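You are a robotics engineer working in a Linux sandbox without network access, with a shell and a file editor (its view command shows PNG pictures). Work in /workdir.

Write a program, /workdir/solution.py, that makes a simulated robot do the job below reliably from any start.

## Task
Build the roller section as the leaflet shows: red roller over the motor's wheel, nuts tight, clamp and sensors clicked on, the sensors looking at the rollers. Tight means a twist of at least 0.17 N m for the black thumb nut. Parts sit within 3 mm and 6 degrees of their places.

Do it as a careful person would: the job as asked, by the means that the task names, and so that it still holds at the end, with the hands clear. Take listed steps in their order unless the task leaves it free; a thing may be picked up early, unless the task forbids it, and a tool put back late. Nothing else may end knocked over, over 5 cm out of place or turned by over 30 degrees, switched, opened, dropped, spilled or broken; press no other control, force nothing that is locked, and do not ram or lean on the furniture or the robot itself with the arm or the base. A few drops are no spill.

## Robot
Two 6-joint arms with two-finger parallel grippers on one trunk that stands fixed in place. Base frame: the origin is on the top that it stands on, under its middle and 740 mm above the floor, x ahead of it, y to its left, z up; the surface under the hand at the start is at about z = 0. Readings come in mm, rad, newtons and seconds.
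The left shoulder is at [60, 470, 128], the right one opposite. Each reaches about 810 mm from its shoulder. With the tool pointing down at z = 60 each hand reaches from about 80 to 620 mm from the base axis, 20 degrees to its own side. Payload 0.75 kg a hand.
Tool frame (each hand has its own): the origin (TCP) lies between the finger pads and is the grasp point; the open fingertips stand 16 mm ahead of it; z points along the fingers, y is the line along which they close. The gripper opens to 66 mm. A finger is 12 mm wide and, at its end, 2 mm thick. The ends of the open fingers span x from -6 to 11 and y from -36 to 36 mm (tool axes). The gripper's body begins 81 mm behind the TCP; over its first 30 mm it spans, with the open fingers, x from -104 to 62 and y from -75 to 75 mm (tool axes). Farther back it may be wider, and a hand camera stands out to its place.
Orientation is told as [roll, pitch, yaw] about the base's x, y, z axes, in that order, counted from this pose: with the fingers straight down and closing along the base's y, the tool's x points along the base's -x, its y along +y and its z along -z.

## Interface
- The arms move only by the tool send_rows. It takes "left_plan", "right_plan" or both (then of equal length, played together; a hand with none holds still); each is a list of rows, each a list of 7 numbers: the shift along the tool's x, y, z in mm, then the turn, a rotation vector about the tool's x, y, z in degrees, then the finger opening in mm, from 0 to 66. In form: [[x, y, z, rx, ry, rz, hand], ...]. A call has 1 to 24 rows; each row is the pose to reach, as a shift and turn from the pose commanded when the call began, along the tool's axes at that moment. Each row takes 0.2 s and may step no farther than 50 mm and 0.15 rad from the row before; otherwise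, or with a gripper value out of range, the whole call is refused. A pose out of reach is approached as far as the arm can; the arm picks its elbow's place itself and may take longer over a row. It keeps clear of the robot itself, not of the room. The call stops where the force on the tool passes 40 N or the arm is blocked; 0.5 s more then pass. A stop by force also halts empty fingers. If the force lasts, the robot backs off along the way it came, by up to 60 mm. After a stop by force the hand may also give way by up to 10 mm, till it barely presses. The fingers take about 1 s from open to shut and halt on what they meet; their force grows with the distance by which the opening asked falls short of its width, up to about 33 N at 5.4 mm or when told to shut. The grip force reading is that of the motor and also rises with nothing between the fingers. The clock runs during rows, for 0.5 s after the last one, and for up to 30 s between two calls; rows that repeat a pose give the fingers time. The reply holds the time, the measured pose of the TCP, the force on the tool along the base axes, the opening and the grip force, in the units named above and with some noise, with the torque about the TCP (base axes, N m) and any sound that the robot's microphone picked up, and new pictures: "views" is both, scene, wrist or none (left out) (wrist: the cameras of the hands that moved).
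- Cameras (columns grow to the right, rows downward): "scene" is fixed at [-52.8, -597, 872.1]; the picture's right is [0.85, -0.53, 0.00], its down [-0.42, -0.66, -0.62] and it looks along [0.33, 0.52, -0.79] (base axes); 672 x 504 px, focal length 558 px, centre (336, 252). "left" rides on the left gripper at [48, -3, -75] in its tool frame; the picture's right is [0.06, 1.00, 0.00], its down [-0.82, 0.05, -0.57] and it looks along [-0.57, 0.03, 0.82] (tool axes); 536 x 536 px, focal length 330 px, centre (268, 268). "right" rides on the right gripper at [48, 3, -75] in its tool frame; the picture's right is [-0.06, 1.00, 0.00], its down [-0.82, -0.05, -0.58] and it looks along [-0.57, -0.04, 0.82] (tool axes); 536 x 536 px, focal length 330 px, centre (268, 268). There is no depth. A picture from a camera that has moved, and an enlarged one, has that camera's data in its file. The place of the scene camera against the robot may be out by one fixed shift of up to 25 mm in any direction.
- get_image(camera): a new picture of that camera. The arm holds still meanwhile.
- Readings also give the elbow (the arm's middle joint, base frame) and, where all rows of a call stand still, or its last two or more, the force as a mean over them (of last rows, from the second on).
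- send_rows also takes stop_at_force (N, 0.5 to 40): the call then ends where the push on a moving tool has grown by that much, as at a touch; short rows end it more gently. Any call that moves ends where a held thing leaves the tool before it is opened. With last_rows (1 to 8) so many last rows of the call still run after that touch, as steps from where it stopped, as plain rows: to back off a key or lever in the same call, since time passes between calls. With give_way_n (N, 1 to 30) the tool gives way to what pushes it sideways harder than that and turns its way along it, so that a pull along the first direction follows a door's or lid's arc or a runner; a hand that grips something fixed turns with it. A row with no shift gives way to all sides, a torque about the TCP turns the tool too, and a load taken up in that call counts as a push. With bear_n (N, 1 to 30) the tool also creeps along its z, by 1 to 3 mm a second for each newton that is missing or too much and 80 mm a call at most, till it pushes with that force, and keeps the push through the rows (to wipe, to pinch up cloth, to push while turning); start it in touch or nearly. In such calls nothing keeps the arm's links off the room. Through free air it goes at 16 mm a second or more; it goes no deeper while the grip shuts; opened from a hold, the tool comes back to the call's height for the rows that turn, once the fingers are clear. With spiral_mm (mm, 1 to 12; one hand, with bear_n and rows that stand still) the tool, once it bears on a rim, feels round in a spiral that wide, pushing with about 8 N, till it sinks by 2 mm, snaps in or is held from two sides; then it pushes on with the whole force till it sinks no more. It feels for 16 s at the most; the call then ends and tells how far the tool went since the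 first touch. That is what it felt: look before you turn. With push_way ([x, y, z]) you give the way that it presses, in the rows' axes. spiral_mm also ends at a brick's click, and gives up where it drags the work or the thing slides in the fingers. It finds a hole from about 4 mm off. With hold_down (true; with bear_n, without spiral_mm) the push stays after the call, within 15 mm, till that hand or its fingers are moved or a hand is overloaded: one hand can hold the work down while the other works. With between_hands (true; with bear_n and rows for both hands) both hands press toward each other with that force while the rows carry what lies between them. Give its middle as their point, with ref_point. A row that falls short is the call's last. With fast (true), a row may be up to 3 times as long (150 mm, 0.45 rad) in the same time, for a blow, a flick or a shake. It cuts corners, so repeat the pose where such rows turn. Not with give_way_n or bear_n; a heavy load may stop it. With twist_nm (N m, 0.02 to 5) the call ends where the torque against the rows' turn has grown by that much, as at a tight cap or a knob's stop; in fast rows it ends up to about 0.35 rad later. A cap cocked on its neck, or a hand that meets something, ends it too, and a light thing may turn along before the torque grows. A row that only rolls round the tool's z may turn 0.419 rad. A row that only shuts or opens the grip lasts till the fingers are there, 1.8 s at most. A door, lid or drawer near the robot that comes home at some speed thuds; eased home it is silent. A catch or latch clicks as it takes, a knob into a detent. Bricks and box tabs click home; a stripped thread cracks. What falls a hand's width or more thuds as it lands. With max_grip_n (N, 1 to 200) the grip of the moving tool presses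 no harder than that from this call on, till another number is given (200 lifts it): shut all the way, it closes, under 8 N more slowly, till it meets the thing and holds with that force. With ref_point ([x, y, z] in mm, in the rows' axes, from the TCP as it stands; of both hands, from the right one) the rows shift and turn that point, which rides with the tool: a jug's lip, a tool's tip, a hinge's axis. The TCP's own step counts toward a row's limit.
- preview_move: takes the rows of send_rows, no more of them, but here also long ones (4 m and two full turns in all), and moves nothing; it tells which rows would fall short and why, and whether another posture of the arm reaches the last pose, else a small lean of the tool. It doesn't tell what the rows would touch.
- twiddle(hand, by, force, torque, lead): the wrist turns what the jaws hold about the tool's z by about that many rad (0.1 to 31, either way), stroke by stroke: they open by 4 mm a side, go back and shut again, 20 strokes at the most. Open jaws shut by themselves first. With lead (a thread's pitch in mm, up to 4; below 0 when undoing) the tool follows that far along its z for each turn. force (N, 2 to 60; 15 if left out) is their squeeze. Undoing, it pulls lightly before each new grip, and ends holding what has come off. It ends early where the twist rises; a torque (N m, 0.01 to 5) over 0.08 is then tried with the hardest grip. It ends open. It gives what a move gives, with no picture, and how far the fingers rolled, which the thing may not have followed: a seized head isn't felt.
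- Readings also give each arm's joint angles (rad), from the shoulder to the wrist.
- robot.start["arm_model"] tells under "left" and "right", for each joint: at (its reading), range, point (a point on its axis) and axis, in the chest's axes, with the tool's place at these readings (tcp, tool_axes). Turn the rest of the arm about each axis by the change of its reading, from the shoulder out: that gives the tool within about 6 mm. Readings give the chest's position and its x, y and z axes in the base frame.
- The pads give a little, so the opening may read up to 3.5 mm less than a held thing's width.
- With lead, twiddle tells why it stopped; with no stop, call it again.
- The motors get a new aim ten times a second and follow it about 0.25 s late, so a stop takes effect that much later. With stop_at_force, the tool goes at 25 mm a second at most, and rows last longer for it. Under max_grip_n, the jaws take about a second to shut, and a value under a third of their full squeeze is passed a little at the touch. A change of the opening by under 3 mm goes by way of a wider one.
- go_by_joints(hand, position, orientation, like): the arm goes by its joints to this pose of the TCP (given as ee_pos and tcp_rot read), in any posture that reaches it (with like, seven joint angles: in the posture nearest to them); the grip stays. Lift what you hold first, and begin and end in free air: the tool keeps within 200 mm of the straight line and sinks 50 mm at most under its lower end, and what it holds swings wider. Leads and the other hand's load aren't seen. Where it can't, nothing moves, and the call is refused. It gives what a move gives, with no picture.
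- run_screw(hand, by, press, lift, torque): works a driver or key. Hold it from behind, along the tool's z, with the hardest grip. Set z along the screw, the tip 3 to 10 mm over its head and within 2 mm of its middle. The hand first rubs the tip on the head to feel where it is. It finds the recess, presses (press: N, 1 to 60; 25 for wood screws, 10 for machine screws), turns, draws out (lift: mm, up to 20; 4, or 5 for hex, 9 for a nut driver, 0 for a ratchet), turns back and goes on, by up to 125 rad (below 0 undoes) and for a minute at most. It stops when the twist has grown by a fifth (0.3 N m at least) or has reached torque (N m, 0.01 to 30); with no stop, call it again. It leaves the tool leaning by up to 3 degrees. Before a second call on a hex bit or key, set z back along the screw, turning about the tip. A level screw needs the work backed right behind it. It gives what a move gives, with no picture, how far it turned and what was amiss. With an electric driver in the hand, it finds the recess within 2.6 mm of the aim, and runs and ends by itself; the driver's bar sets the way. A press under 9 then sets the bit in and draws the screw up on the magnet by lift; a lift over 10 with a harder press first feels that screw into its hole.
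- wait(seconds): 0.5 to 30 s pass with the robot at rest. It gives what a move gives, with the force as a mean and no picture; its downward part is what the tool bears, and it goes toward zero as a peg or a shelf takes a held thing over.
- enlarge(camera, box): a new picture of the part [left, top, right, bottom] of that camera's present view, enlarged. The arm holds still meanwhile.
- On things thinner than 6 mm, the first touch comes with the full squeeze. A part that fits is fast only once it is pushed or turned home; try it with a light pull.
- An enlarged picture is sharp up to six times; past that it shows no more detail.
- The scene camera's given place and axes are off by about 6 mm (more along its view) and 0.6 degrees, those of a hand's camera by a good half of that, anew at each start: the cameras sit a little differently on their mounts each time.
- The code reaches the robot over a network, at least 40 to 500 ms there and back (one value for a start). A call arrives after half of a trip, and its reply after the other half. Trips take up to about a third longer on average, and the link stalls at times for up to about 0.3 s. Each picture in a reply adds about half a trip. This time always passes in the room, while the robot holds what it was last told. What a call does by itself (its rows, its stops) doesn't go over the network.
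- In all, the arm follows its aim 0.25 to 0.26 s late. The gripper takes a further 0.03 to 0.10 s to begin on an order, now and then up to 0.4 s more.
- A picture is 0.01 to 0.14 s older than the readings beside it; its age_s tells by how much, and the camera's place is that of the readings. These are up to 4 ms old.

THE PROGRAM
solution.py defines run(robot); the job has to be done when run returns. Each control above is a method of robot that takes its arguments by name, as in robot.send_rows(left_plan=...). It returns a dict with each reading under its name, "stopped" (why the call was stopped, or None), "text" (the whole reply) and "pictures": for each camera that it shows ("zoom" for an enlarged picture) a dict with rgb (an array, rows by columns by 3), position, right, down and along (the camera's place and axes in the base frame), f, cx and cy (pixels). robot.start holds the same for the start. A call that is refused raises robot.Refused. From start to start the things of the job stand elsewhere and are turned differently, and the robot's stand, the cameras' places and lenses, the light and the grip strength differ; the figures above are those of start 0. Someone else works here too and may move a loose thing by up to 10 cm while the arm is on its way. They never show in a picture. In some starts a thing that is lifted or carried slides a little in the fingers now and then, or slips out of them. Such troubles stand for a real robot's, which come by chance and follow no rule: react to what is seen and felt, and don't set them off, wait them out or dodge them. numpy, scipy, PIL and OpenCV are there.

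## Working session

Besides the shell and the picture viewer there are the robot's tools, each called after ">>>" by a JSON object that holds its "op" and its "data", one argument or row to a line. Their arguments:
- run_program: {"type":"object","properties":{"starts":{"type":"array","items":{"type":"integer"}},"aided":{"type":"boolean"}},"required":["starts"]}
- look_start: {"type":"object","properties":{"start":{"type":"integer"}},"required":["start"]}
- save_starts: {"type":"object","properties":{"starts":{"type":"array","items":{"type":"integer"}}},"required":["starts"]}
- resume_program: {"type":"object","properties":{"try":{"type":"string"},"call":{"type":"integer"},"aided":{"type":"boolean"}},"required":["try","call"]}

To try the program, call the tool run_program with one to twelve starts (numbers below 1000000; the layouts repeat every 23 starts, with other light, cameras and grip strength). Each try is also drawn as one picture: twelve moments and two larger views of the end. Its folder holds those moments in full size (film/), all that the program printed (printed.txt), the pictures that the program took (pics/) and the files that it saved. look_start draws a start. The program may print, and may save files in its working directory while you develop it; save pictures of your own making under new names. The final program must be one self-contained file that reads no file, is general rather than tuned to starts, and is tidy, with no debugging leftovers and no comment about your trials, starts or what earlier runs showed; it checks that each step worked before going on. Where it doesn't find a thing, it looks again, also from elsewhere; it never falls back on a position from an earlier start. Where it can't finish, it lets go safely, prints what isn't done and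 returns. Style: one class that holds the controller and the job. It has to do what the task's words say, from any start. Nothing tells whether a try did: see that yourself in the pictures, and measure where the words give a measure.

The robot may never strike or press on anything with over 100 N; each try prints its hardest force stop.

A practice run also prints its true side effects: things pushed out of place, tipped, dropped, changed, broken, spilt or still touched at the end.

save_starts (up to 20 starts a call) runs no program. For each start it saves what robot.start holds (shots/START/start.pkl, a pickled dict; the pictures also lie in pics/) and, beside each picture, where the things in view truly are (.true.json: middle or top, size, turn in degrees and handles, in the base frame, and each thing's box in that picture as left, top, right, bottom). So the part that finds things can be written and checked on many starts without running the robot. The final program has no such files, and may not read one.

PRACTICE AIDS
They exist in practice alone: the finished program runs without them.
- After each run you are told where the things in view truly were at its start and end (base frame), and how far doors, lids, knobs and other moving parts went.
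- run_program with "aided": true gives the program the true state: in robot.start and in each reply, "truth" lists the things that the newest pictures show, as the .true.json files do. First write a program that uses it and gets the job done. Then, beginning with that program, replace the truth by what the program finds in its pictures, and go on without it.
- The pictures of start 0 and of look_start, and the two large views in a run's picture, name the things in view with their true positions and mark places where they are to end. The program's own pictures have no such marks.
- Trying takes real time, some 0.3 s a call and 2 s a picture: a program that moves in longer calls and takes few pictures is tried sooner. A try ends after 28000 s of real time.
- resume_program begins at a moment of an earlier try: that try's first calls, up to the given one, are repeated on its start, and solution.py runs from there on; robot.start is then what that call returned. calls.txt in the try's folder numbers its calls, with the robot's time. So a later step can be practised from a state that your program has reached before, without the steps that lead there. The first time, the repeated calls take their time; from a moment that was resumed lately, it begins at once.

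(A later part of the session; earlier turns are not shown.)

```bash
cd /workdir/src; cat c1_belief.py c2_move.py
```

```text
# ------------------------------------------------------------------------------------------ job
STIFFNESS = np.array([43.0, 265.0, 227.0, 10.0, 37.0, 10.4])  # N m/rad of each joint's servo
SAG = np.array([0.0, 2.45, 1.9, 10.0, 3.0, 0.0]) * 1e-3  # rad per N m of weight
FRICTION = np.array([2.2, 10.0, 6.6, 2.5, 3.0, 2.9]) * 1e-3  # rad that an aim must lead for the joint to move
SCATTER = np.array([1.1, 1.2, 2.2, 1.8, 2.0, 1.8]) * 1e-3  # rad by which a small move misses
DRAG_COV = np.array([np.diag([f / 2, f / 4]) ** 2 for f in FRICTION])  # of the middle and the size of that lead
SLACK = spread(0.6, 0.15)  # what the arm's model leaves unexplained
SLIP = spread((4, 0.7, 4), (2, 10, 2))  # how a part may slide in the fingers
GRIP = spread(0.3, (1.0, 1.0, 0.5))  # how a part may settle in the fingers as it is lifted
WIDE, PLAY, GAP = 66.0, 12.0, 3.5  # the widest opening, that to spare around a part, the height of the last look
STROKE, TIGHT = np.radians(92), 0.23  # how far a nut is turned at a time, and the twist (N m) that it has to take
NEAR = 230.0  # within this distance a picture tells for sure whether a part is there
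TRIES = 7
NUDGES = [(0, 0), (0, 0), (0.7, 0), (-0.7, 0), (0, 0.6), (0, -0.6), (0, 1.2), (0, -1.2), (1.4, 0), (-1.4, 0),
          (0.8, 0.8), (-0.8, -0.8), (0.8, -0.8), (-0.8, 0.8)]  # where to feel for a seat, along the tool's x and y
PLACES = [(460, 210, 0), (530, 400, 0), (350, 350, 0), (200, 300, 0), (290, 250, 90), (290, 420, 30), (420, 330, 60),
          (600, 330, 0), (170, 200, 60), (170, 40, 0), (450, 60, 0), (420, 500, 0)]  # where to look: x, y and yaw


class RollerSection:
    """The controller and the job. A step that fails raises RuntimeError."""

    def __init__(self, robot):
        self.robot = robot
        self.cov, self.nodes = np.zeros((0, 0)), []
        self.arms = [self.new_arm(side) for side in ("left", "right")]
        self.plate = self.new_node(np.eye(4), SLACK, name="plate", kind=PLATE, known=False, astray=False)
        self.parts = [self.new_node(np.eye(4), SLACK, name=name, kind=kind, known=False, astray=False, seat=None,
                                    homes=[]) for name, kind in KINDS.items() for _ in range(kind.count)]
        self.clicked, self.mishaps, self.done, self.middle = False, [], 0, 0.0
        self.read(robot.start)

    # ------------------------------------------------------------ what is believed
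    def new_node(self, T, cov, parent=None, **more):
        """A pose in the filter, told in its parent's axes."""
        node = Bag(T=T, parent=parent, span=slice(len(self.cov), len(self.cov) + len(cov)), **more)
        self.cov = block_diag(self.cov, cov)
        self.nodes.append(node)
        return node

    def new_arm(self, side):
        start = self.robot.start
        arm = Bag(side=side, sign=1 if side == "left" else -1, chain=read_chain(start, side), q=None, aim=None,
                  opening=WIDE, held=None, grasp=None, parked=False)
        arm.foot, arm.drag, arm.drag_cov = arm.chain.point[0] * (1, 1, 0), np.zeros((6, 2)), DRAG_COV.copy()
        arm.mount = inv(self.tool_reading(start, side)) @ as_picture(start["pictures"][side]).told
        errors = np.r_[np.radians([0.7, 0.7, 0.7, 2, 2, 2.5]), [0.004] * 6, np.radians([0.05, 0.2, 0.5, 0.5])]
        arm.wrist = self.new_node(None, np.diag(errors ** 2), arm=arm, errors=np.zeros(len(errors)))
        arm.tool = self.new_node(np.eye(4), SLACK, arm.wrist)
        arm.camera = self.new_node(arm.mount, spread((2.6, 2.6, 5), 0.22), arm.tool)
        return arm

    def bend(self, arm, q):
        """How the true joint angles depend on the arm's error terms."""
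        return np.c_[np.eye(6), np.diag(q - arm.chain.at), np.diag(weight_torques(arm.chain, q))[:, 1:5]]

    def slopes(self, node):
        """A node's pose in the base frame, and its Jacobian by the filter's state."""
        G = np.zeros((6, len(self.cov)))
        if node is None:
            return np.eye(4), G
        if node.T is None:
            bend = self.bend(node.arm, node.arm.q)
            T, J, _ = forward(node.arm.chain, node.arm.q + bend @ node.errors)
            G[:, node.span] = adjoint(pose(turn=T[:3, :3].T)) @ J @ bend
            return T, G
        T, G = self.slopes(node.parent)
        G = adjoint(inv(node.T)) @ G
        G[:, node.span] += np.eye(6)
        return T @ node.T, G

    def where(self, node):
        return self.slopes(node)[0]

    def relative(self, node, viewer):
        """A node's pose in another's axes, with its Jacobian."""
        (A, GA), (B, GB) = self.slopes(viewer), self.slopes(node)
        T = inv(A) @ B
        return T, GB - adjoint(inv(T)) @ GA

    def loosen(self, node, cov):
        self.cov[node.span, node.span] += cov

    def restart(self, node, parent, T, cov):
        """Forgets what was believed about a node."""
        node.parent, node.T = parent, T
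        self.cov[node.span] = self.cov[:, node.span] = 0
        self.loosen(node, cov)

    def attach(self, node, parent):
        """From now on the node moves with this parent."""
        A = np.eye(len(self.cov))
        node.T, A[node.span] = self.relative(node, parent)
        node.parent, self.cov = parent, A @ self.cov @ A.T

    def things(self):
        return [node for node in [self.plate] + self.parts if node.known]

    def loose(self, name=None):
        """The known parts that lie about."""
        return [part for part in self.parts if part.known and part.parent is None and name in (None, part.name)]

    def missing(self, names):
        return [part for part in self.parts if part.name in names and not part.known]

    def scene(self, arm, but=None):
        """The fingers and the known things, in the axes of the arm's camera. Rollers lie on a dark tray."""
        view = inv(self.where(arm.camera))
        others = [node for node in self.things() if node is not but]
        scene = [(fingers(round(arm.width * 2) / 2), inv(arm.camera.T))]
        scene += [(node.kind.model, view @ self.where(node)) for node in others]
        for node in others + [but]:
            if node and node.parent is None and ON_TRAY in node.kind.rests and -2 < node.T[2, 3] - ON_TRAY < 6:
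                scene.append((TRAY, view @ flat(*node.T[:2, 3], 0, yaw_of(node.T @ turned(z=90)) - 90)))
        return scene

    def measure(self, arm, picture, node, more=0.0, search=None):
        """Fits a node's model to a picture, where the filter expects it; more widens that expectation."""
        T, H = self.relative(node, arm.camera)
        if node is arm.tool:
            model, others = fingers(round(arm.width, 1), "black"), self.scene(arm)[1:]
        else:
            model, others = node.kind.model, self.scene(arm, node)
        S = H @ self.cov @ H.T + more + spread(0.02, 0.005)
        found = fit(picture, model, T, S, others, search)
        found.node, found.more, found.H, found.S, found.move = node, more, H, S, six(inv(T) @ found.T)
        return found

    def accept(self, found):
        """Takes a measurement into the filter."""
        self.loosen(found.node, found.more)
        gain = self.cov @ found.H.T @ np.linalg.inv(found.S)
        change = gain @ found.move
        self.cov -= gain @ (found.S - found.cov) @ gain.T
        self.cov = (self.cov + self.cov.T) / 2
        for node in self.nodes:
            if node.T is None:
                node.errors = node.errors + change[node.span]
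            else:
                node.T = node.T @ step(change[node.span])

    def observe(self, arm, picture, node, least=0.55, search=None):
        """Measures a node and, where the picture bears it out, takes that in."""
        found = self.measure(arm, picture, node, search=search)
        if found.support > least:
            self.accept(found)
        return found.support > least

    def follow(self, arm, picture, part, more):
        """Measures a part that should have stayed put but may have shifted by more. Returns its support."""
        firm, free = self.measure(arm, picture, part), self.measure(arm, picture, part, more)
        pixels = np.percentile(np.abs(free.slopes @ six(inv(firm.T) @ free.T)), 90)
        found = free if free.support > firm.support + (0.05 if pixels > 1.5 else 0.12) else firm
        if found.support > 0.3:
            self.accept(found)
        return found.support

    # ------------------------------------------------------------ readings and pictures
    @staticmethod
    def tool_reading(reply, side):
        turn = Rotation.from_euler("xyz", reply[side + "_tcp_rot"]).as_matrix()
        return pose(reply[side + "_ee_pos"], turn @ TOOL_DOWN)

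    def read(self, reply):
        """Takes in a reply's readings; the joint angles are sharpened by the tool's pose."""
        self.reply = reply
        for sound in re.findall(r"snap|pop", str(reply.get("heard"))):
            self.clicked = sound == "snap"
        for arm in self.arms:
            q = np.array(reply[arm.side + "_joint angles"], float)[JOINTS]
            T, J, _ = forward(arm.chain, q)
            weights = np.r_[[1 / 0.07] * 3, [1 / 0.0006] * 3]
            rows = np.vstack([J * weights[:, None], np.eye(6) / 0.0005])
            miss = np.r_[between(T, self.tool_reading(reply, arm.side)) * weights, np.zeros(6)]
            self.arrive(arm, q + np.linalg.lstsq(rows, miss, rcond=None)[0])
            arm.width = float(reply[arm.side + "_width"])
        return reply

    def arrive(self, arm, q):
        """The farther an arm has gone, the less its local errors are known."""
        if arm.q is not None:
            gone = length((q - arm.q) * (1.5, 1.5, 0.7, 1, 0.7, 0.4))
            keep, span = np.exp(-gone / 0.8), arm.tool.span
            arm.tool.T = step(six(arm.tool.T) * keep)
            self.cov[span] *= keep
            self.cov[:, span] *= keep
            self.loosen(arm.tool, (1 - keep ** 2) * SLACK)
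            arm.drag_cov += DRAG_COV * (0.004 + 0.24 * min(gone, 1))
        arm.q = q

    def look(self, arm):
        """A new picture of the hand's camera, with fresh readings."""
        self.play(arm, [arm.aim], views="wrist")
        return as_picture(self.reply["pictures"][arm.side])
    # ------------------------------------------------------------ moving
    def joints_for(self, arm, T, near=None):
        """The joint readings at which the tool truly has this pose, or None."""
        chain, goal, q = arm.chain, T @ inv(arm.tool.T), near
        if near is None:
            q = np.array([0.0, 0.2, 1.3, 0.0, 1.6, 0.0])
            heading = lambda P: np.arctan2(*(P[:2, 3] - chain.point[0, :2])[::-1])
            q[0] = (heading(goal) - heading(forward(chain, q)[0])) * chain.axis[0, 2]
            now, J, _ = forward(chain, q)
            q[ROLL] = between(now, goal)[3:] @ J[3:, ROLL]
        true = backward(chain, goal, q)
        if true is None:
            return None
        if near is None:
            true[ROLL] = wrap(true[ROLL], 2 * np.pi)
        q = true - arm.wrist.errors[:6]
        return true - self.bend(arm, q) @ arm.wrist.errors

    def reaches(self, arm, T, elbow=0.6):
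        """The joint readings for a pose that is well within reach, or None. The upper arm mustn't lean far back."""
        q = self.joints_for(arm, T)
        if q is not None and q[ELBOW] > elbow and q[SHOULDER] > -0.75:
            if (q > arm.chain.limits[:, 0] + 0.1).all() and (q < arm.chain.limits[:, 1] - 0.1).all():
                return q
        return None

    def foot_gap(self, arm, q, opening, aside=0.0):
        """How far the fingers are from the zone round the arm's foot that the robot keeps them out of."""
        edges = [(2.5 + e * t, aside + s * (opening / 2 - 2 + 26 * t), 16 - 78 * t)
                 for t in np.linspace(0, 1, 13) for e in (-36, 22) for s in (-1, 1)]
        x, y, z = (put(forward(arm.chain, self.aim_for(arm, q))[0], edges) - arm.foot).T
        radius = np.interp(np.degrees(np.arctan2(arm.sign * y, x)), list(FOOT), list(FOOT.values()))
        return np.maximum(np.hypot(x, y) - radius, z - FOOT_TOP).min()

    def wall_gap(self, arm, q):
        """How far the top of the upper arm, which leans back for a near pose, is from the side wall."""
        _, J, points = forward(arm.chain, q)
        top = points[SHOULDER, 1] + 300 * np.sin(q[SHOULDER]) * np.cross(J[3:, SHOULDER], UP)[1]
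        return self.middle + SIDE_WALL - 30 - top

    def keep_off(self):
        return [moved(s, flat(0, self.middle)) for s in ROOM] + STANDS

    def aim_for(self, arm, q, way=0.0):
        """The joint aims that hold the arm at q, or that bring it there against friction going this way."""
        return q - SAG * weight_torques(arm.chain, q) - arm.drag[:, 0] + way * (FRICTION + arm.drag[:, 1])

    def play(self, arm, poses, **options):
        """Sends commanded poses as the rows of one call."""
        rows = [six(inv(arm.aim) @ T) * np.r_[1, 1, 1, [180 / np.pi] * 3] for T in poses]
        plan = [row.round(6).tolist() + [float(arm.opening)] for row in rows]
        self.read(self.robot.send_rows(**{arm.side + "_plan": plan}, **options))
        arm.aim, arm.parked = poses[-1], False
        if self.reply["stopped"] or "out of reach" in self.reply["text"]:
            arm.aim = self.tool_reading(self.reply, arm.side)
            raise RuntimeError(f"the {arm.side} arm didn't get there: {self.reply['stopped'] or 'out of reach'}")

    def send(self, arm, aims, **options):
        """Plays joint aims, in rows that are short enough."""
        poses = [arm.aim]
        for aim in aims:
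            last = poses[-1]
            change = six(inv(last) @ forward(arm.chain, aim)[0])
            n = int(max(length(change[:3]) / 48, length(change[3:]) / (0.42 if "fast" in options else 0.14))) + 1
            poses += [last @ step(change * k / n) for k in range(1, n + 1)]
        for k in range(1, len(poses), 20):
            self.play(arm, poses[k:k + 20], **options)

    def jump(self, arm, q):
        """Goes to these joint readings by the robot's own path, which also makes the commanded pose known."""
        T = forward(arm.chain, self.aim_for(arm, q))[0]
        angles = Rotation.from_matrix(T[:3, :3] @ TOOL_DOWN).as_euler("xyz")
        self.read(self.robot.go_by_joints(hand=arm.side, position=T[:3, 3].tolist(), orientation=angles.tolist(),
                                          like=np.insert(q, 2, 0.0).tolist()))
        arm.aim = self.tool_reading(self.reply, arm.side) if self.reply["stopped"] else T

    def start_afresh(self, arm, lift):
        """Lifts the tool, makes sure of its commanded pose and forgets what was learned about the friction."""
        with contextlib.suppress(RuntimeError):
            self.move(arm, raised(self.where(arm.tool), lift), pace=10, free=False)
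        arm.drag, arm.drag_cov = np.zeros((6, 2)), DRAG_COV.copy()
        self.jump(arm, arm.q)

    def drive(self, arm, path, free=True):
        """Leads the joints along a path and leaves them in the middle of their friction. In free air it learns it."""
        aims, way, last, begin = [], np.zeros(6), arm.q, arm.q
        for q in path:
            moves = np.abs(q - last) > 3e-4
            way, last = np.where(moves, np.sign(q - last), way), np.where(moves, q, last)
            aims.append(self.aim_for(arm, q, way))
        self.send(arm, aims + [aims[-1]] * 2 + [self.aim_for(arm, path[-1])])
        for j in np.flatnonzero(way * free):
            slope, cov = np.array([1.0, -way[j]]), arm.drag_cov[j]
            noise = SCATTER[j] * (1 if abs(path[-1][j] - begin[j]) < 0.03 else 2)
            gain = cov @ slope / (slope @ cov @ slope + noise ** 2)
            arm.drag[j] += gain * np.clip(arm.q[j] - path[-1][j], -FRICTION[j] - noise, FRICTION[j] + noise)
            arm.drag[j, 1] = np.clip(arm.drag[j, 1], -0.6 * FRICTION[j], FRICTION[j])
            cov -= np.outer(gain, slope @ cov)

    def line(self, arm, q, A, B, pace):
        """Joint readings along the straight line from pose A, at q, to pose B, as near as reach and wall allow."""
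        inward = unit((arm.chain.point[0] - B[:3, 3]) * (1, 1, 0))
        ends = (self.joints_for(arm, pose(inward * short) @ B) for short in range(0, 80, 8))
        end = next((end for end in ends if end is not None and end[ELBOW] > 0.35), None)
        if end is None:
            raise RuntimeError(f"the {arm.side} arm can't reach there")
        turn = max(np.abs(end - q).max(), length(between(A, B)[3:]))
        n = int(1.3 * max(length(B[:3, 3] - A[:3, 3]) / pace, turn / 0.13)) + 2
        path, first, last = [], *(forward(arm.chain, at)[0] for at in (q, end))
        for t in np.arange(1, n + 1) / n:
            t -= 0.05 * np.sin(2 * np.pi * t)
            near = q + t * (end - q)
            T = pose(first[:3, 3] + t * (last[:3, 3] - first[:3, 3]), forward(arm.chain, near)[0][:3, :3])
            outward = unit((T[:3, 3] - arm.foot) * (1, 1, 0))
            tries = (backward(arm.chain, pose(outward * wide) @ T, near) for wide in range(0, 150, 3))
            path.append(next((at for at in tries if at is not None and self.wall_gap(arm, at) > 0), near))
        return path

    def move(self, arm, *goals, pace=35.0, free=True):
        """Takes the tool through these poses along straight lines."""
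        path, A = [arm.q], self.where(arm.tool)
        for B in goals:
            path += self.line(arm, path[-1], A, B, pace)
            A = B
        self.drive(arm, path[1:], free)

    def servo(self, arm, goal, points=((0, 0, 0),), tolerance=0.4, gap=0.0):
        """Lines these points of the tool up with where they are at the goal, which a dip by the gap then reaches.

        Small moves scatter, so it uses few joints and goes on till one comes out well.
        """
        arms = np.asarray(points, float) @ goal[:3, :3].T
        rows = [np.c_[np.eye(3), -skew(r)] / [[tolerance], [tolerance], [1.5]] / np.sqrt(len(arms)) for r in arms]
        rows = np.vstack(rows + [np.c_[np.zeros((3, 3)), np.eye(3) / np.radians(1.5)]])
        for count in range(20):
            J = forward(arm.chain, arm.q)[1]
            swing, height = J[:, SHOULDER] / J[2, SHOULDER], np.eye(6)[2]
            W = np.vstack([rows - np.outer(rows @ swing, height), height / 1.8])
            miss = W @ (between(self.where(arm.tool), goal) + gap * swing)
            if length(miss) < 1 + 0.04 * count + 0.2 * max(0, count - 12):
                return
            options = []
            for chosen in list(itertools.product((False, True), repeat=6))[1:]:
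                j, change = np.flatnonzero(chosen), np.zeros(6)
                A = W @ J[:, j]
                change[j] = np.linalg.lstsq(A, miss, rcond=None)[0]
                options.append((length(A @ change[j] - miss) ** 2 + 0.5 * ((A * SCATTER[j]) ** 2).sum(), change))
            self.drive(arm, [arm.q + min(options, key=lambda option: option[0])[1]])
        raise RuntimeError(f"the {arm.side} arm doesn't settle")

    def dip(self, arm, depth):
        """Lowers the tool by the shoulder alone, so that the other joints stay where they are."""
        change = -depth / forward(arm.chain, arm.q)[1][2, SHOULDER] * np.eye(6)[SHOULDER]
        self.drive(arm, [arm.q + change * t for t in (0.5, 1.0)], free=depth < 0)

    def bearing(self, arm, force):
        """The joint aims at which the tool, where it stands, pushes straight down with this force (N)."""
        lead = -force * forward(arm.chain, arm.q)[1][2] * 1e-3 / STIFFNESS
        return self.aim_for(arm, arm.q, np.clip(lead / FRICTION, -1, 1) * (np.arange(6) < 3)) + lead

    def press(self, arm, force):
        """Pushes down, then eases off to a light touch, slowly enough that the hand doesn't spring up."""
        self.send(arm, [self.bearing(arm, force * t) for t in (0.2, 0.4, 0.6, 0.8, 1, 1, 1)])
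        self.send(arm, [self.bearing(arm, light) for light in np.linspace(force, 2, 7)[1:]])

    def roll(self, arm, angle, force=0.0):
        """Turns the upright tool clockwise, pushing down with this force. Returns the twist (N m) that it meets."""
        way = -np.sign(forward(arm.chain, arm.q)[1][5, ROLL])
        aim = self.bearing(arm, force) + way * angle * np.eye(6)[ROLL]
        self.send(arm, [aim] * 2, fast=True)
        return way * (aim - self.aim_for(arm, arm.q))[ROLL] * STIFFNESS[ROLL]

    def set_fingers(self, arm, opening):
        arm.opening = opening
        self.play(arm, [arm.aim])

    def relief(self):
        """The height of the known things on a 5 mm grid, widened by a margin."""
        things = [node for node in self.things() if all(node is not arm.held for arm in self.arms)]
        solids = [put(T, s.corners) for node in things for T in [self.where(node)] for s in node.kind.model.solids]
        solids.sort(key=lambda corners: corners[:, 2].max())
        heights = draw(np.zeros((300, 180), np.float32), [c[:, :2] / 5 + (10, 150) for c in solids],
                       [float(c[:, 2].max()) for c in solids])
        return cv2.dilate(heights, cv2.getStructuringElement(cv2.MORPH_ELLIPSE, (9, 9)))

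    def headroom(self, arm, A, B):
        """The height at which the tool, with what it holds, clears everything between two poses."""
        points = np.array([(x, s * (max(arm.width, arm.opening) / 2 + y), z)
                           for s in (-1, 0, 1) for x, y, z in ((3, 2, 16), (-12, 14, -15), (15, 14, -15))])
        if arm.held:
            points = np.vstack([points, put(arm.held.T, arm.held.kind.model.rows[::20, :3])])
        relief, need = self.relief(), 0.0
        q = self.joints_for(arm, A)
        poses = [A, B] + [forward(arm.chain, at)[0] for at in self.line(arm, arm.q if q is None else q, A, B, 20)]
        for T in poses:
            P = put(T, points)
            column, row = np.clip(P[:, :2] / 5 + (10, 150), 0, (179, 299)).astype(int).T
            floor = np.maximum(relief[row, column], 25 if arm.held else 60)
            need = max(need, (floor - P[:, 2]).max() + T[2, 3] + 16)
        return need

    def route(self, arm, goal):
        """Poses that lead up as far as needed, across and down to the goal, wide of the back wall and the foot."""
        way = [self.where(arm.tool), goal]
        if length(way[0][:2, 3] - goal[:2, 3]) > 80:
            for T in way[:]:
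                out = (T[:3, 3] - arm.foot) * (1, 1, 0)
                if T[0, 3] > 500 or length(out) < 190:
                    way.insert(-1, pose((440 - T[0, 3], 0, 0) if T[0, 3] > 500 else unit(out) * 215 - out) @ T)
        needs = [self.headroom(arm, A, B) for A, B in zip(way, way[1:])]
        lifts = [max(0, max(needs[max(0, k - 1):k + 1]) - T[2, 3]) for k, T in enumerate(way)]
        high = [raised(T, lift) for T, lift in zip(way, lifts)]
        return high[int(lifts[0] < 3):len(high) - int(lifts[-1] < 3)] + [goal]

    def travel(self, arm, goal):
        """Takes an arm to the goal, with the other one out of its way."""
        for other in self.arms:
            if other is not arm:
                self.park(other)
        self.move(arm, *self.route(arm, goal))

    def park(self, arm):
        if not arm.parked:
            goal = flat(290, 400 * arm.sign, 190, -20 * arm.sign) @ pose(turn=TOOL_DOWN)
            self.move(arm, *self.route(arm, goal))
            arm.parked = True

    def view(self, arm, at, distance, yaw=0.0, pitches=(10, 0, -10, -20, -30), lean=0.0):
        """Takes the camera to where it has this point in the clear part of its picture; False if it can't."""
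        ray = arm.camera.T[:3, :3] @ unit(np.array([0, -0.33, 1.0]))
        for pitch in pitches:
            R = (turned(z=yaw) @ turned(lean, pitch))[:3, :3] @ TOOL_DOWN
            T = pose(at - R @ (arm.camera.T[:3, 3] + distance * ray), R)
            q, hand = self.reaches(arm, T), put(T, hand_points(WIDE))
            room = min(clearance(self.keep_off(), hand).min(), hand[:, 2].min())
            if q is not None and min(room, self.foot_gap(arm, q, WIDE), self.wall_gap(arm, q)) > 15:
                arm.opening = WIDE
                self.travel(arm, T)
                return True
        return False
```

```bash
cd /workdir/src; cat c3_find.py; cat hook.py experiments.py build.py
```

```text
    # ------------------------------------------------------------ finding things
    def see_fingers(self, arm, picture):
        """The fingers' edges tell where the camera sits on the hand."""
        return self.observe(arm, picture, arm.tool, 0.65)

    def find_plate(self):
        """Finds the plate, at first or after it has been lost from sight."""
        arm, plate, last = self.arms[0], self.plate, self.plate.T
        near = [flat(x, y) @ last for x, y in ((0, 0), (20, 0), (-20, 0), (0, 20), (0, -20)) if plate.known]
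        for at in ((300, 30, 0), (300, 130, 0), (300, -40, 0), (200, 30, 0), (400, 100, 0)):
            if not self.view(arm, np.array(at, float), 330, -10):
                continue
            picture = self.look(arm)
            for T in near + spot(picture, self.where(arm.camera), likeness(picture), self.scene(arm)[:1], PLATE)[:3]:
                self.restart(plate, None, T, spread((60, 60, 0.1), (0.02, 0.02, 10)))
                if self.observe(arm, picture, plate, 0.75, spread(8, 3)):
                    self.middle = self.middle if plate.known else plate.T[1, 3]
                    plate.known, plate.astray = True, False
                    return
            plate.T = last
        raise RuntimeError("the plate wasn't found")

    def calibrate(self, arm):
        """Looks at the plate from several sides, which shows the arm's errors."""
        good = 0
        for along, distance, yaw, pitch, lean in ((40, 300, 10, 0, 0), (90, 210, 25, -5, -15), (110, 190, 0, 15, 10),
                                                  (60, 200, 90, 0, 0), (80, 230, 120, -20, 0), (90, 190, -60, 0, 0),
                                                  (130, 170, -90, 0, 15), (20, 170, 10, 0, -15)):
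            at = put(self.where(self.plate), (-arm.sign * along, 0, 0))
            if self.view(arm, at, distance, -arm.sign * yaw, (pitch, pitch - 10, pitch + 10), arm.sign * lean):
                picture = self.look(arm)
                if good in (0, 4):
                    self.see_fingers(arm, picture)
                good += self.observe(arm, picture, self.plate, 0.7)
        if good < 4:
            raise RuntimeError(f"the {arm.side} camera doesn't make out the plate")

    def lay(self, part, T):
        """Takes a part to lie loose at about this pose. One that has gone astray may lie on something, and askew."""
        along = np.hypot(4 + 6 * part.astray, np.ptp(part.kind.model.corners, axis=0)[:2] / 20)
        up, turn = (4, (5, 5, 12)) if part.astray else (0.3 + np.ptp(part.kind.rests) / 3, (0.2, 0.2, 5))
        self.restart(part, None, T, spread((*along, up), turn))
        part.known = True

    def in_sight(self, arm, picture, part):
        T = self.relative(part, arm.camera)[0]
        return in_sight(picture, part.kind.model, T, self.scene(arm, part))

    def taken(self, kind, T):
        """Whether a part of this kind at this pose would be where a known one is."""
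        points = put(T, kind.model.rows[::10, :3])
        return any((clearance(part.kind.model.solids, put(inv(self.where(part)), points)) < 3).mean() > 0.25
                   for part in self.parts if part.known)

    def over_plate(self, T):
        x, y, z = put(inv(self.plate.T), T[:3, 3])
        return abs(x) < 185 and -60 < y < 80 and z > -5

    def cradles(self, name):
        """The places in the tray where a steel roller may lie, going by the red one."""
        reds = self.loose("red roller") if name == "steel roller" else []
        return [flat(*red.T[:2, 3], ON_TRAY, yaw_of(red.T)) @ T for red in reds for T in CRADLES]

    def hunches(self, part):
        """Where a part may lie that its colour doesn't give away: on the tray, or on the plate where it was lost."""
        below = flat(*part.T[:2, 3], PLATE_TOP + part.kind.rests[-1], yaw_of(part.T))
        around = [flat(x, y) @ below for x in range(-40, 41, 20) for y in range(-40, 41, 20)]
        return self.cradles(part.name) + [T for T in [part.T] + around if part.astray and self.over_plate(T)]

    def try_out(self, arm, picture, part, T):
        """By how much a picture bears out that a part lies at about this pose, and the pose that fits best."""
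        trial = Bag(**vars(part))
        self.lay(trial, T)
        barred = self.taken(part.kind, T) or clearance(self.keep_off(), T[None, :3, 3])[0] < 0
        if barred or self.in_sight(arm, picture, trial) < 0.75:
            return 0.0, T
        found = self.measure(arm, picture, trial)
        seen = self.where(arm.camera) @ found.T
        margin = found.support * (found.count > 8) - (0.52 if found.count > 50 and found.T[2, 3] < NEAR else 0.62)
        return margin, seen if part.astray else flat(*seen[:2, 3], T[2, 3], yaw_of(seen))

    def notice(self, arm, picture, names):
        """Adds the missing parts of these kinds that a picture shows; for a single kind it looks harder."""
        alike = functools.cache(lambda sense: sense(picture))
        for name, sense in itertools.product(names, (likeness, oddness) if len(names) == 1 else (likeness,)):
            missing = sorted(self.missing([name]), key=lambda part: part.astray)
            if missing:
                guesses = spot(picture, self.where(arm.camera), alike(sense), self.scene(arm), KINDS[name])
                guesses += self.hunches(missing[-1]) if sense is likeness else []
                fits = [self.try_out(arm, picture, missing[-1], T) for T in guesses]
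                for margin, T in sorted(fits, key=lambda found: -found[0]):
                    if missing and margin > 0 and not self.taken(KINDS[name], T):
                        self.lay(missing.pop(), T)

    def review(self, arm, picture):
        """Forgets the loose parts that a picture should show from near by but doesn't, and looks for them."""
        for part in self.loose():
            if self.relative(part, arm.camera)[0][2, 3] < NEAR and self.in_sight(arm, picture, part) > 0.75:
                self.lay(part, part.T)
                part.known = self.observe(arm, picture, part, 0.44)
        self.notice(arm, picture, KINDS)

    def face(self, arm, picture, part):
        """Of the two ways round that a part may lie, takes the one that the picture bears out better."""
        lies, supports = [part.T, part.T @ turned(z=180)], []
        for T in lies:
            self.lay(part, T)
            supports.append(self.measure(arm, picture, part).support)
        self.lay(part, lies[np.argmax(supports)])

    def search(self, names, places, distance=320):
        """Looks at one place after the other, until all parts of these kinds are known."""
        for x, y, yaw in places:
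            if not self.missing(names):
                break
            arm = self.arms[int(y < 0)]
            if self.view(arm, np.array([x, y, 0.0]), distance, -arm.sign * yaw):
                picture = self.look(arm)
                self.observe(arm, picture, self.plate, 0.75)
                self.notice(arm, picture, names)

    def seek(self, name):
        """Looks for the missing parts of a kind where they were last; if none is at hand, wherever they may be."""
        for part in self.missing([name]):
            for yaw, distance in ((0, 320), (60, 210)) if part.T[0, 3] else ():
                self.search([name], [(*part.T[:2, 3], yaw)], distance)
        likely = [((*T[:2, 3], 30), 210) for T in self.cradles(name)]
        for place, distance in likely + [((x, sign * y, yaw), 320) for sign in (-1, 1) for x, y, yaw in PLACES]:
            if not self.loose(name):
                self.search([name], [place], distance)
        if not self.loose(name):
            raise RuntimeError(f"no {name} is found")

    def survey(self):
        for sign in (-1, 1):
            self.search(KINDS, [(x, sign * y, yaw) for x, y, yaw in PLACES[:4]])
        self.search(KINDS, [(x, sign * y, yaw) for sign in (1, -1) for x, y, yaw in PLACES[4:]])

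import pickle, time, traceback, sys, copy
from PIL import Image
np.set_printoptions(suppress=True, linewidth=200, precision=2)
LOG = dict(drive=[], meas=[], pics=[], calls=[])
_f = open('dev.txt', 'w')
def say(*a):
    print(*a, file=_f, flush=True)
def s6(v): return '[' + ' '.join('%.2f' % x for x in v[:3]) + ' | ' + ' '.join('%.2f' % x for x in np.degrees(v[3:])) + ']'
class Spy:
    def __init__(s, robot): s._r = robot; s.start = robot.start; s.Refused = robot.Refused; s.n = 0; s.t = 0; s.raw = []
    def __getattr__(s, name):
        f = getattr(s._r, name)
        def g(**k):
            s.n += 1
            r = f(**k)
            s.t = r.get('t', s.t)
            for p in r.get('pictures', {}).values(): s.raw.append({a: b for a, b in p.items() if a != 'rgb'}); s.raw[-1]['n'] = s.n
            LOG['calls'].append((s.n, name, k, {a: b for a, b in r.items() if a not in ('pictures', 'truth')}))
            t = r.get('text', '')
            extra = [l for l in t.split('\n') if l and 'joints allow' not in l and 'stops so far' not in l and not l.startswith(('t:', 'left_', 'right_', 'chest', 'picture', 'Picture'))]
            if (r.get('stopped') or extra): say('   #%d %s:' % (s.n, name), r.get('stopped'), ' / '.join(extra)[:400])
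            return r
        return g
class Dev(RollerSection):
    def look(s, arm):
        p = super().look(arm)
        p.n = s.robot.n
        return p
    def measure(s, arm, pictures, node, *a, **k):
        f = super().measure(arm, pictures, node, *a, **k)
        name = 'fingers' if node is arm.tool else 'plate' if node is s.plate else node.name
        ns = [getattr(pictures, 'n', 0)]
        rec = dict(n=ns, side=arm.side, name=name, T=f.T, guess=f.T @ inv(step(f.move)), S=f.S, cov=f.cov, support=f.support, count=f.count, q=arm.q.copy(), width=arm.width,
                   camera=s.where(arm.camera), mount=arm.camera.T.copy(), held=arm.held.name if arm.held else None, taken=False, wide=np.any(f.more),
                   things=[(p.name, s.where(p), p.parent is s.plate, p is node) for p in s.parts if p.known], plate=s.where(s.plate))
        f.rec = rec; LOG['meas'].append(rec)
        say('   pic', ns, arm.side[0], name, 'sup %.2f n %d' % (f.support, f.count), 'move', s6(f.move), 'sd', s6(np.sqrt(np.diag(f.cov))), 'wide' if np.any(f.more) else '')
        return f
    def accept(s, f):
        f.rec['taken'] = True
        super().accept(f)
    def drive(s, arm, path, free=True):
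        q0, drag = arm.q.copy(), arm.drag.copy()
        try: super().drive(arm, path, free)
        finally: LOG['drive'].append(dict(n=s.robot.n, side=arm.side, q0=q0, path=np.array(path), q=arm.q.copy(), drag=drag, free=free, held=arm.held.name if arm.held else None))
    def servo(s, arm, goal, *a, **k):
        n, m0 = s.robot.n, between(s.where(arm.tool), goal)
        ok = super().servo(arm, goal, *a, **k)
        say('   #%d servo' % s.robot.n, s.robot.n - n, 'calls from', s6(m0), 'to', s6(between(s.where(arm.tool), goal)))
        return ok
    def mount(s, *a, **k):
        state = {a: b for a, b in vars(s).items() if a not in ('robot', 'reply')}
        first = not os.path.exists('state_%d.pkl' % s.done)
        if first: pickle.dump(state, open('state_%d.pkl' % s.done, 'wb'))
        say('==== step' if first else '==== again', s.done, a[0], 'call', s.robot.n)
        try: super().mount(*a, **k)
        except Exception as e:
            say('  !!! mount', type(e).__name__, e); print('[%d %s]' % (s.done, str(e)[:28])); raise
    def set_fingers(s, arm, opening):
        super().set_fingers(arm, opening)
        if arm.held or arm.grasp.width != 24: say('   #%d fingers' % s.robot.n, opening, '->', arm.width, s.reply[arm.side + '_finger_force'])
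    def roll(s, arm, angle, force=0.0):
        t = super().roll(arm, angle, force)
        if angle > 0: say('   #%d roll %.2f twist %.2f' % (s.robot.n, angle, t), 'tool', s6(six(inv(s.where(s.plate)) @ s.where(arm.tool)))[:22], 'w', arm.width)
        return t
    def sight(s, arm, guides):
        super().sight(arm, guides)
        say('   held in plate', s6(six(inv(s.where(s.plate)) @ s.where(arm.held))), 'F', s.reply[arm.side + '_ft_force'], 'w', arm.width)
    def pick(s, way):
        say('#%d t=%.0f cpu=%.0f pick' % (s.robot.n, s.robot.t, time.process_time()), way.arm.side, way.part.name, 'cost %.2f' % way.cost, s6(between(pose(turn=TOOL_DOWN), way.part.T @ way.turn @ way.grasp.T)), 'w', way.grasp.width, 'at', way.part.T[:3, 3], 'aside', way.aside, 'RELAY' if way.spot is not None else '')
        ok = super().pick(way)
        say('   picked', ok)
        return ok
def _wrap(name):
    f = getattr(RollerSection, name)
    def g(s, *a, **k):
        words = [getattr(x, 'side', None) or getattr(x, 'name', None) or (x if isinstance(x, (str, int, float)) else '') for x in a]
        say('#%d t=%.0f cpu=%.0f %s' % (s.robot.n, s.robot.t, time.process_time(), name), *words)
        try: return f(s, *a, **k)
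        except RuntimeError as e:
            say('  !! %s: %s' % (name, e)); raise
    setattr(Dev, name, g)
for _n in ('find_plate', 'calibrate', 'survey', 'insert', 'set_down', 'release', 'press', 'tighten', 'inspect', 'search', 'relays', 'recover', 'start_afresh', 'dip', 'fetch', 'push_home', 'withdraw'):
    if hasattr(RollerSection, _n): _wrap(_n)
exec(open('/workdir/src/experiments.py').read())
def run(robot):
    spy = Spy(robot)
    if len(DEV) > 1 and DEV[1].endswith('.pkl'):
        job = Dev.__new__(Dev); vars(job).update(pickle.load(open(DEV.pop(1), 'rb'))); job.robot = spy
        for p in job.parts: p.kind = KINDS[p.name]
        job.plate.kind = PLATE; job.reply = robot.start
    else: job = Dev(spy)
    try:
        globals()[DEV[0]](job, *DEV[1:]) if DEV else job.build()
    except Exception:
        say(traceback.format_exc()); print(traceback.format_exc()[-300:])
    finally:
        for a in job.arms: say(a.side, 'errors', np.degrees(a.wrist.errors[:6]), a.wrist.errors[6:12] * 100, np.degrees(a.wrist.errors[12:]), 'mount', s6(six(inv(a.mount) @ a.camera.T)), 'drag', (a.drag.T * 1000).round(1).tolist())
        say('plate', s6(six(job.plate.T)))
        for p in job.parts: say(p.name, p.known, s6(six(job.where(p))), 'mounted ' + s6(six(inv(p.seat) @ p.T)) if p.seat is not None else '')
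        say('calls', spy.n, 't', spy.t, 'cpu', time.process_time())
        LOG['raw'] = spy.raw; LOG['chains'] = {a.side: vars(a.chain) for a in job.arms}; LOG['mounts'] = {a.side: a.mount for a in job.arms}
        pickle.dump(LOG, open('log.pkl', 'wb'))
def steps(job, *which):
    if not job.plate.known:
        job.prepare(); job.attempt(job.find_plate)
        for arm in job.arms: job.attempt(job.calibrate, arm)
        job.attempt(job.survey)
    for k in [k for w in which for k in range(int(w.split('-')[0]), int(w.split('-')[-1]) + 1)]:
        job.done = k
        name, seat, carriers = STEPS[k]
        if any(p.seat is None for p in job.parts if p.name in carriers): continue
        try: job.attempt(job.mount, *STEPS[k]); print(k, end=' ')
        except RuntimeError as e:
            say('FAILED', k, e); print('[%d FAILED]' % k, end=' '); job.attempt(job.recover)
    job.attempt(job.withdraw)
    job.done += 1
    pickle.dump({a: b for a, b in vars(job).items() if a not in ('robot', 'reply')}, open('state_%d.pkl' % job.done, 'wb'))


def zone(job):
    job.prepare()
    rng = np.random.default_rng(1); out = []
    for arm in job.arms:
        job.travel(arm, pose(arm.foot + (190, -130 * arm.sign, 170), TOOL_DOWN))
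        for k in range(330):
            th = np.radians(rng.uniform(-95, 15)) * arm.sign
            yaw = np.degrees(th) + rng.uniform(-100, 100)
            lean, spin = (0, 0) if k < 120 else (rng.uniform(-30, 30), rng.uniform(-20, 20) * (k % 2))
            z, op = (25, 34) if k < 60 else (rng.uniform(15, 100), rng.uniform(20, 66))
            R = (turned(z=yaw) @ turned(spin, lean))[:3, :3] @ TOOL_DOWN
            at = lambda r, h: pose(arm.foot + (r * np.cos(th), r * np.sin(th), h), R)
            poses = [at(230, 150), at(230, z)] + [at(r, z) for r in np.linspace(200, 116, 22)]
            rows = [(six(inv(arm.aim) @ T) * np.r_[1, 1, 1, [180 / np.pi] * 3]).round(5).tolist() + [float(op)] for T in poses]
            try: text = job.robot._r.preview_move(**{arm.side + '_plan': rows})['text']
            except job.robot.Refused as e: text = 'REFUSED ' + str(e)
            if k < 3: print(text[:700])
            out.append(dict(side=arm.side, poses=poses, op=op, text=text, foot=arm.foot, width=arm.width))
    pickle.dump(out, open('zone.pkl', 'wb'))
import sys
parts=['a_geometry.py','ab_models.py','b_vision.py','bb_spot.py','c1_belief.py','c2_move.py','c3_find.py','c4_job.py']
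import os
src=''.join(open('/workdir/src/'+p).read() for p in parts if os.path.exists('/workdir/src/'+p))
open('/workdir/dev/sol.py','w').write(src)
if len(sys.argv)>1:
    mode=sys.argv[1]
    if mode=='final': open('/workdir/solution.py','w').write(src)
    else: open('/workdir/solution.py','w').write("import os\nos.environ['OMP_NUM_THREADS']='1';os.environ['OPENBLAS_NUM_THREADS']='1'\n"+src+'\n\nDEV='+repr(sys.argv[2:])+'\n'+open('/workdir/src/hook.py').read().replace("exec(open('/workdir/src/experiments.py').read())",open('/workdir/src/experiments.py').read()))
```

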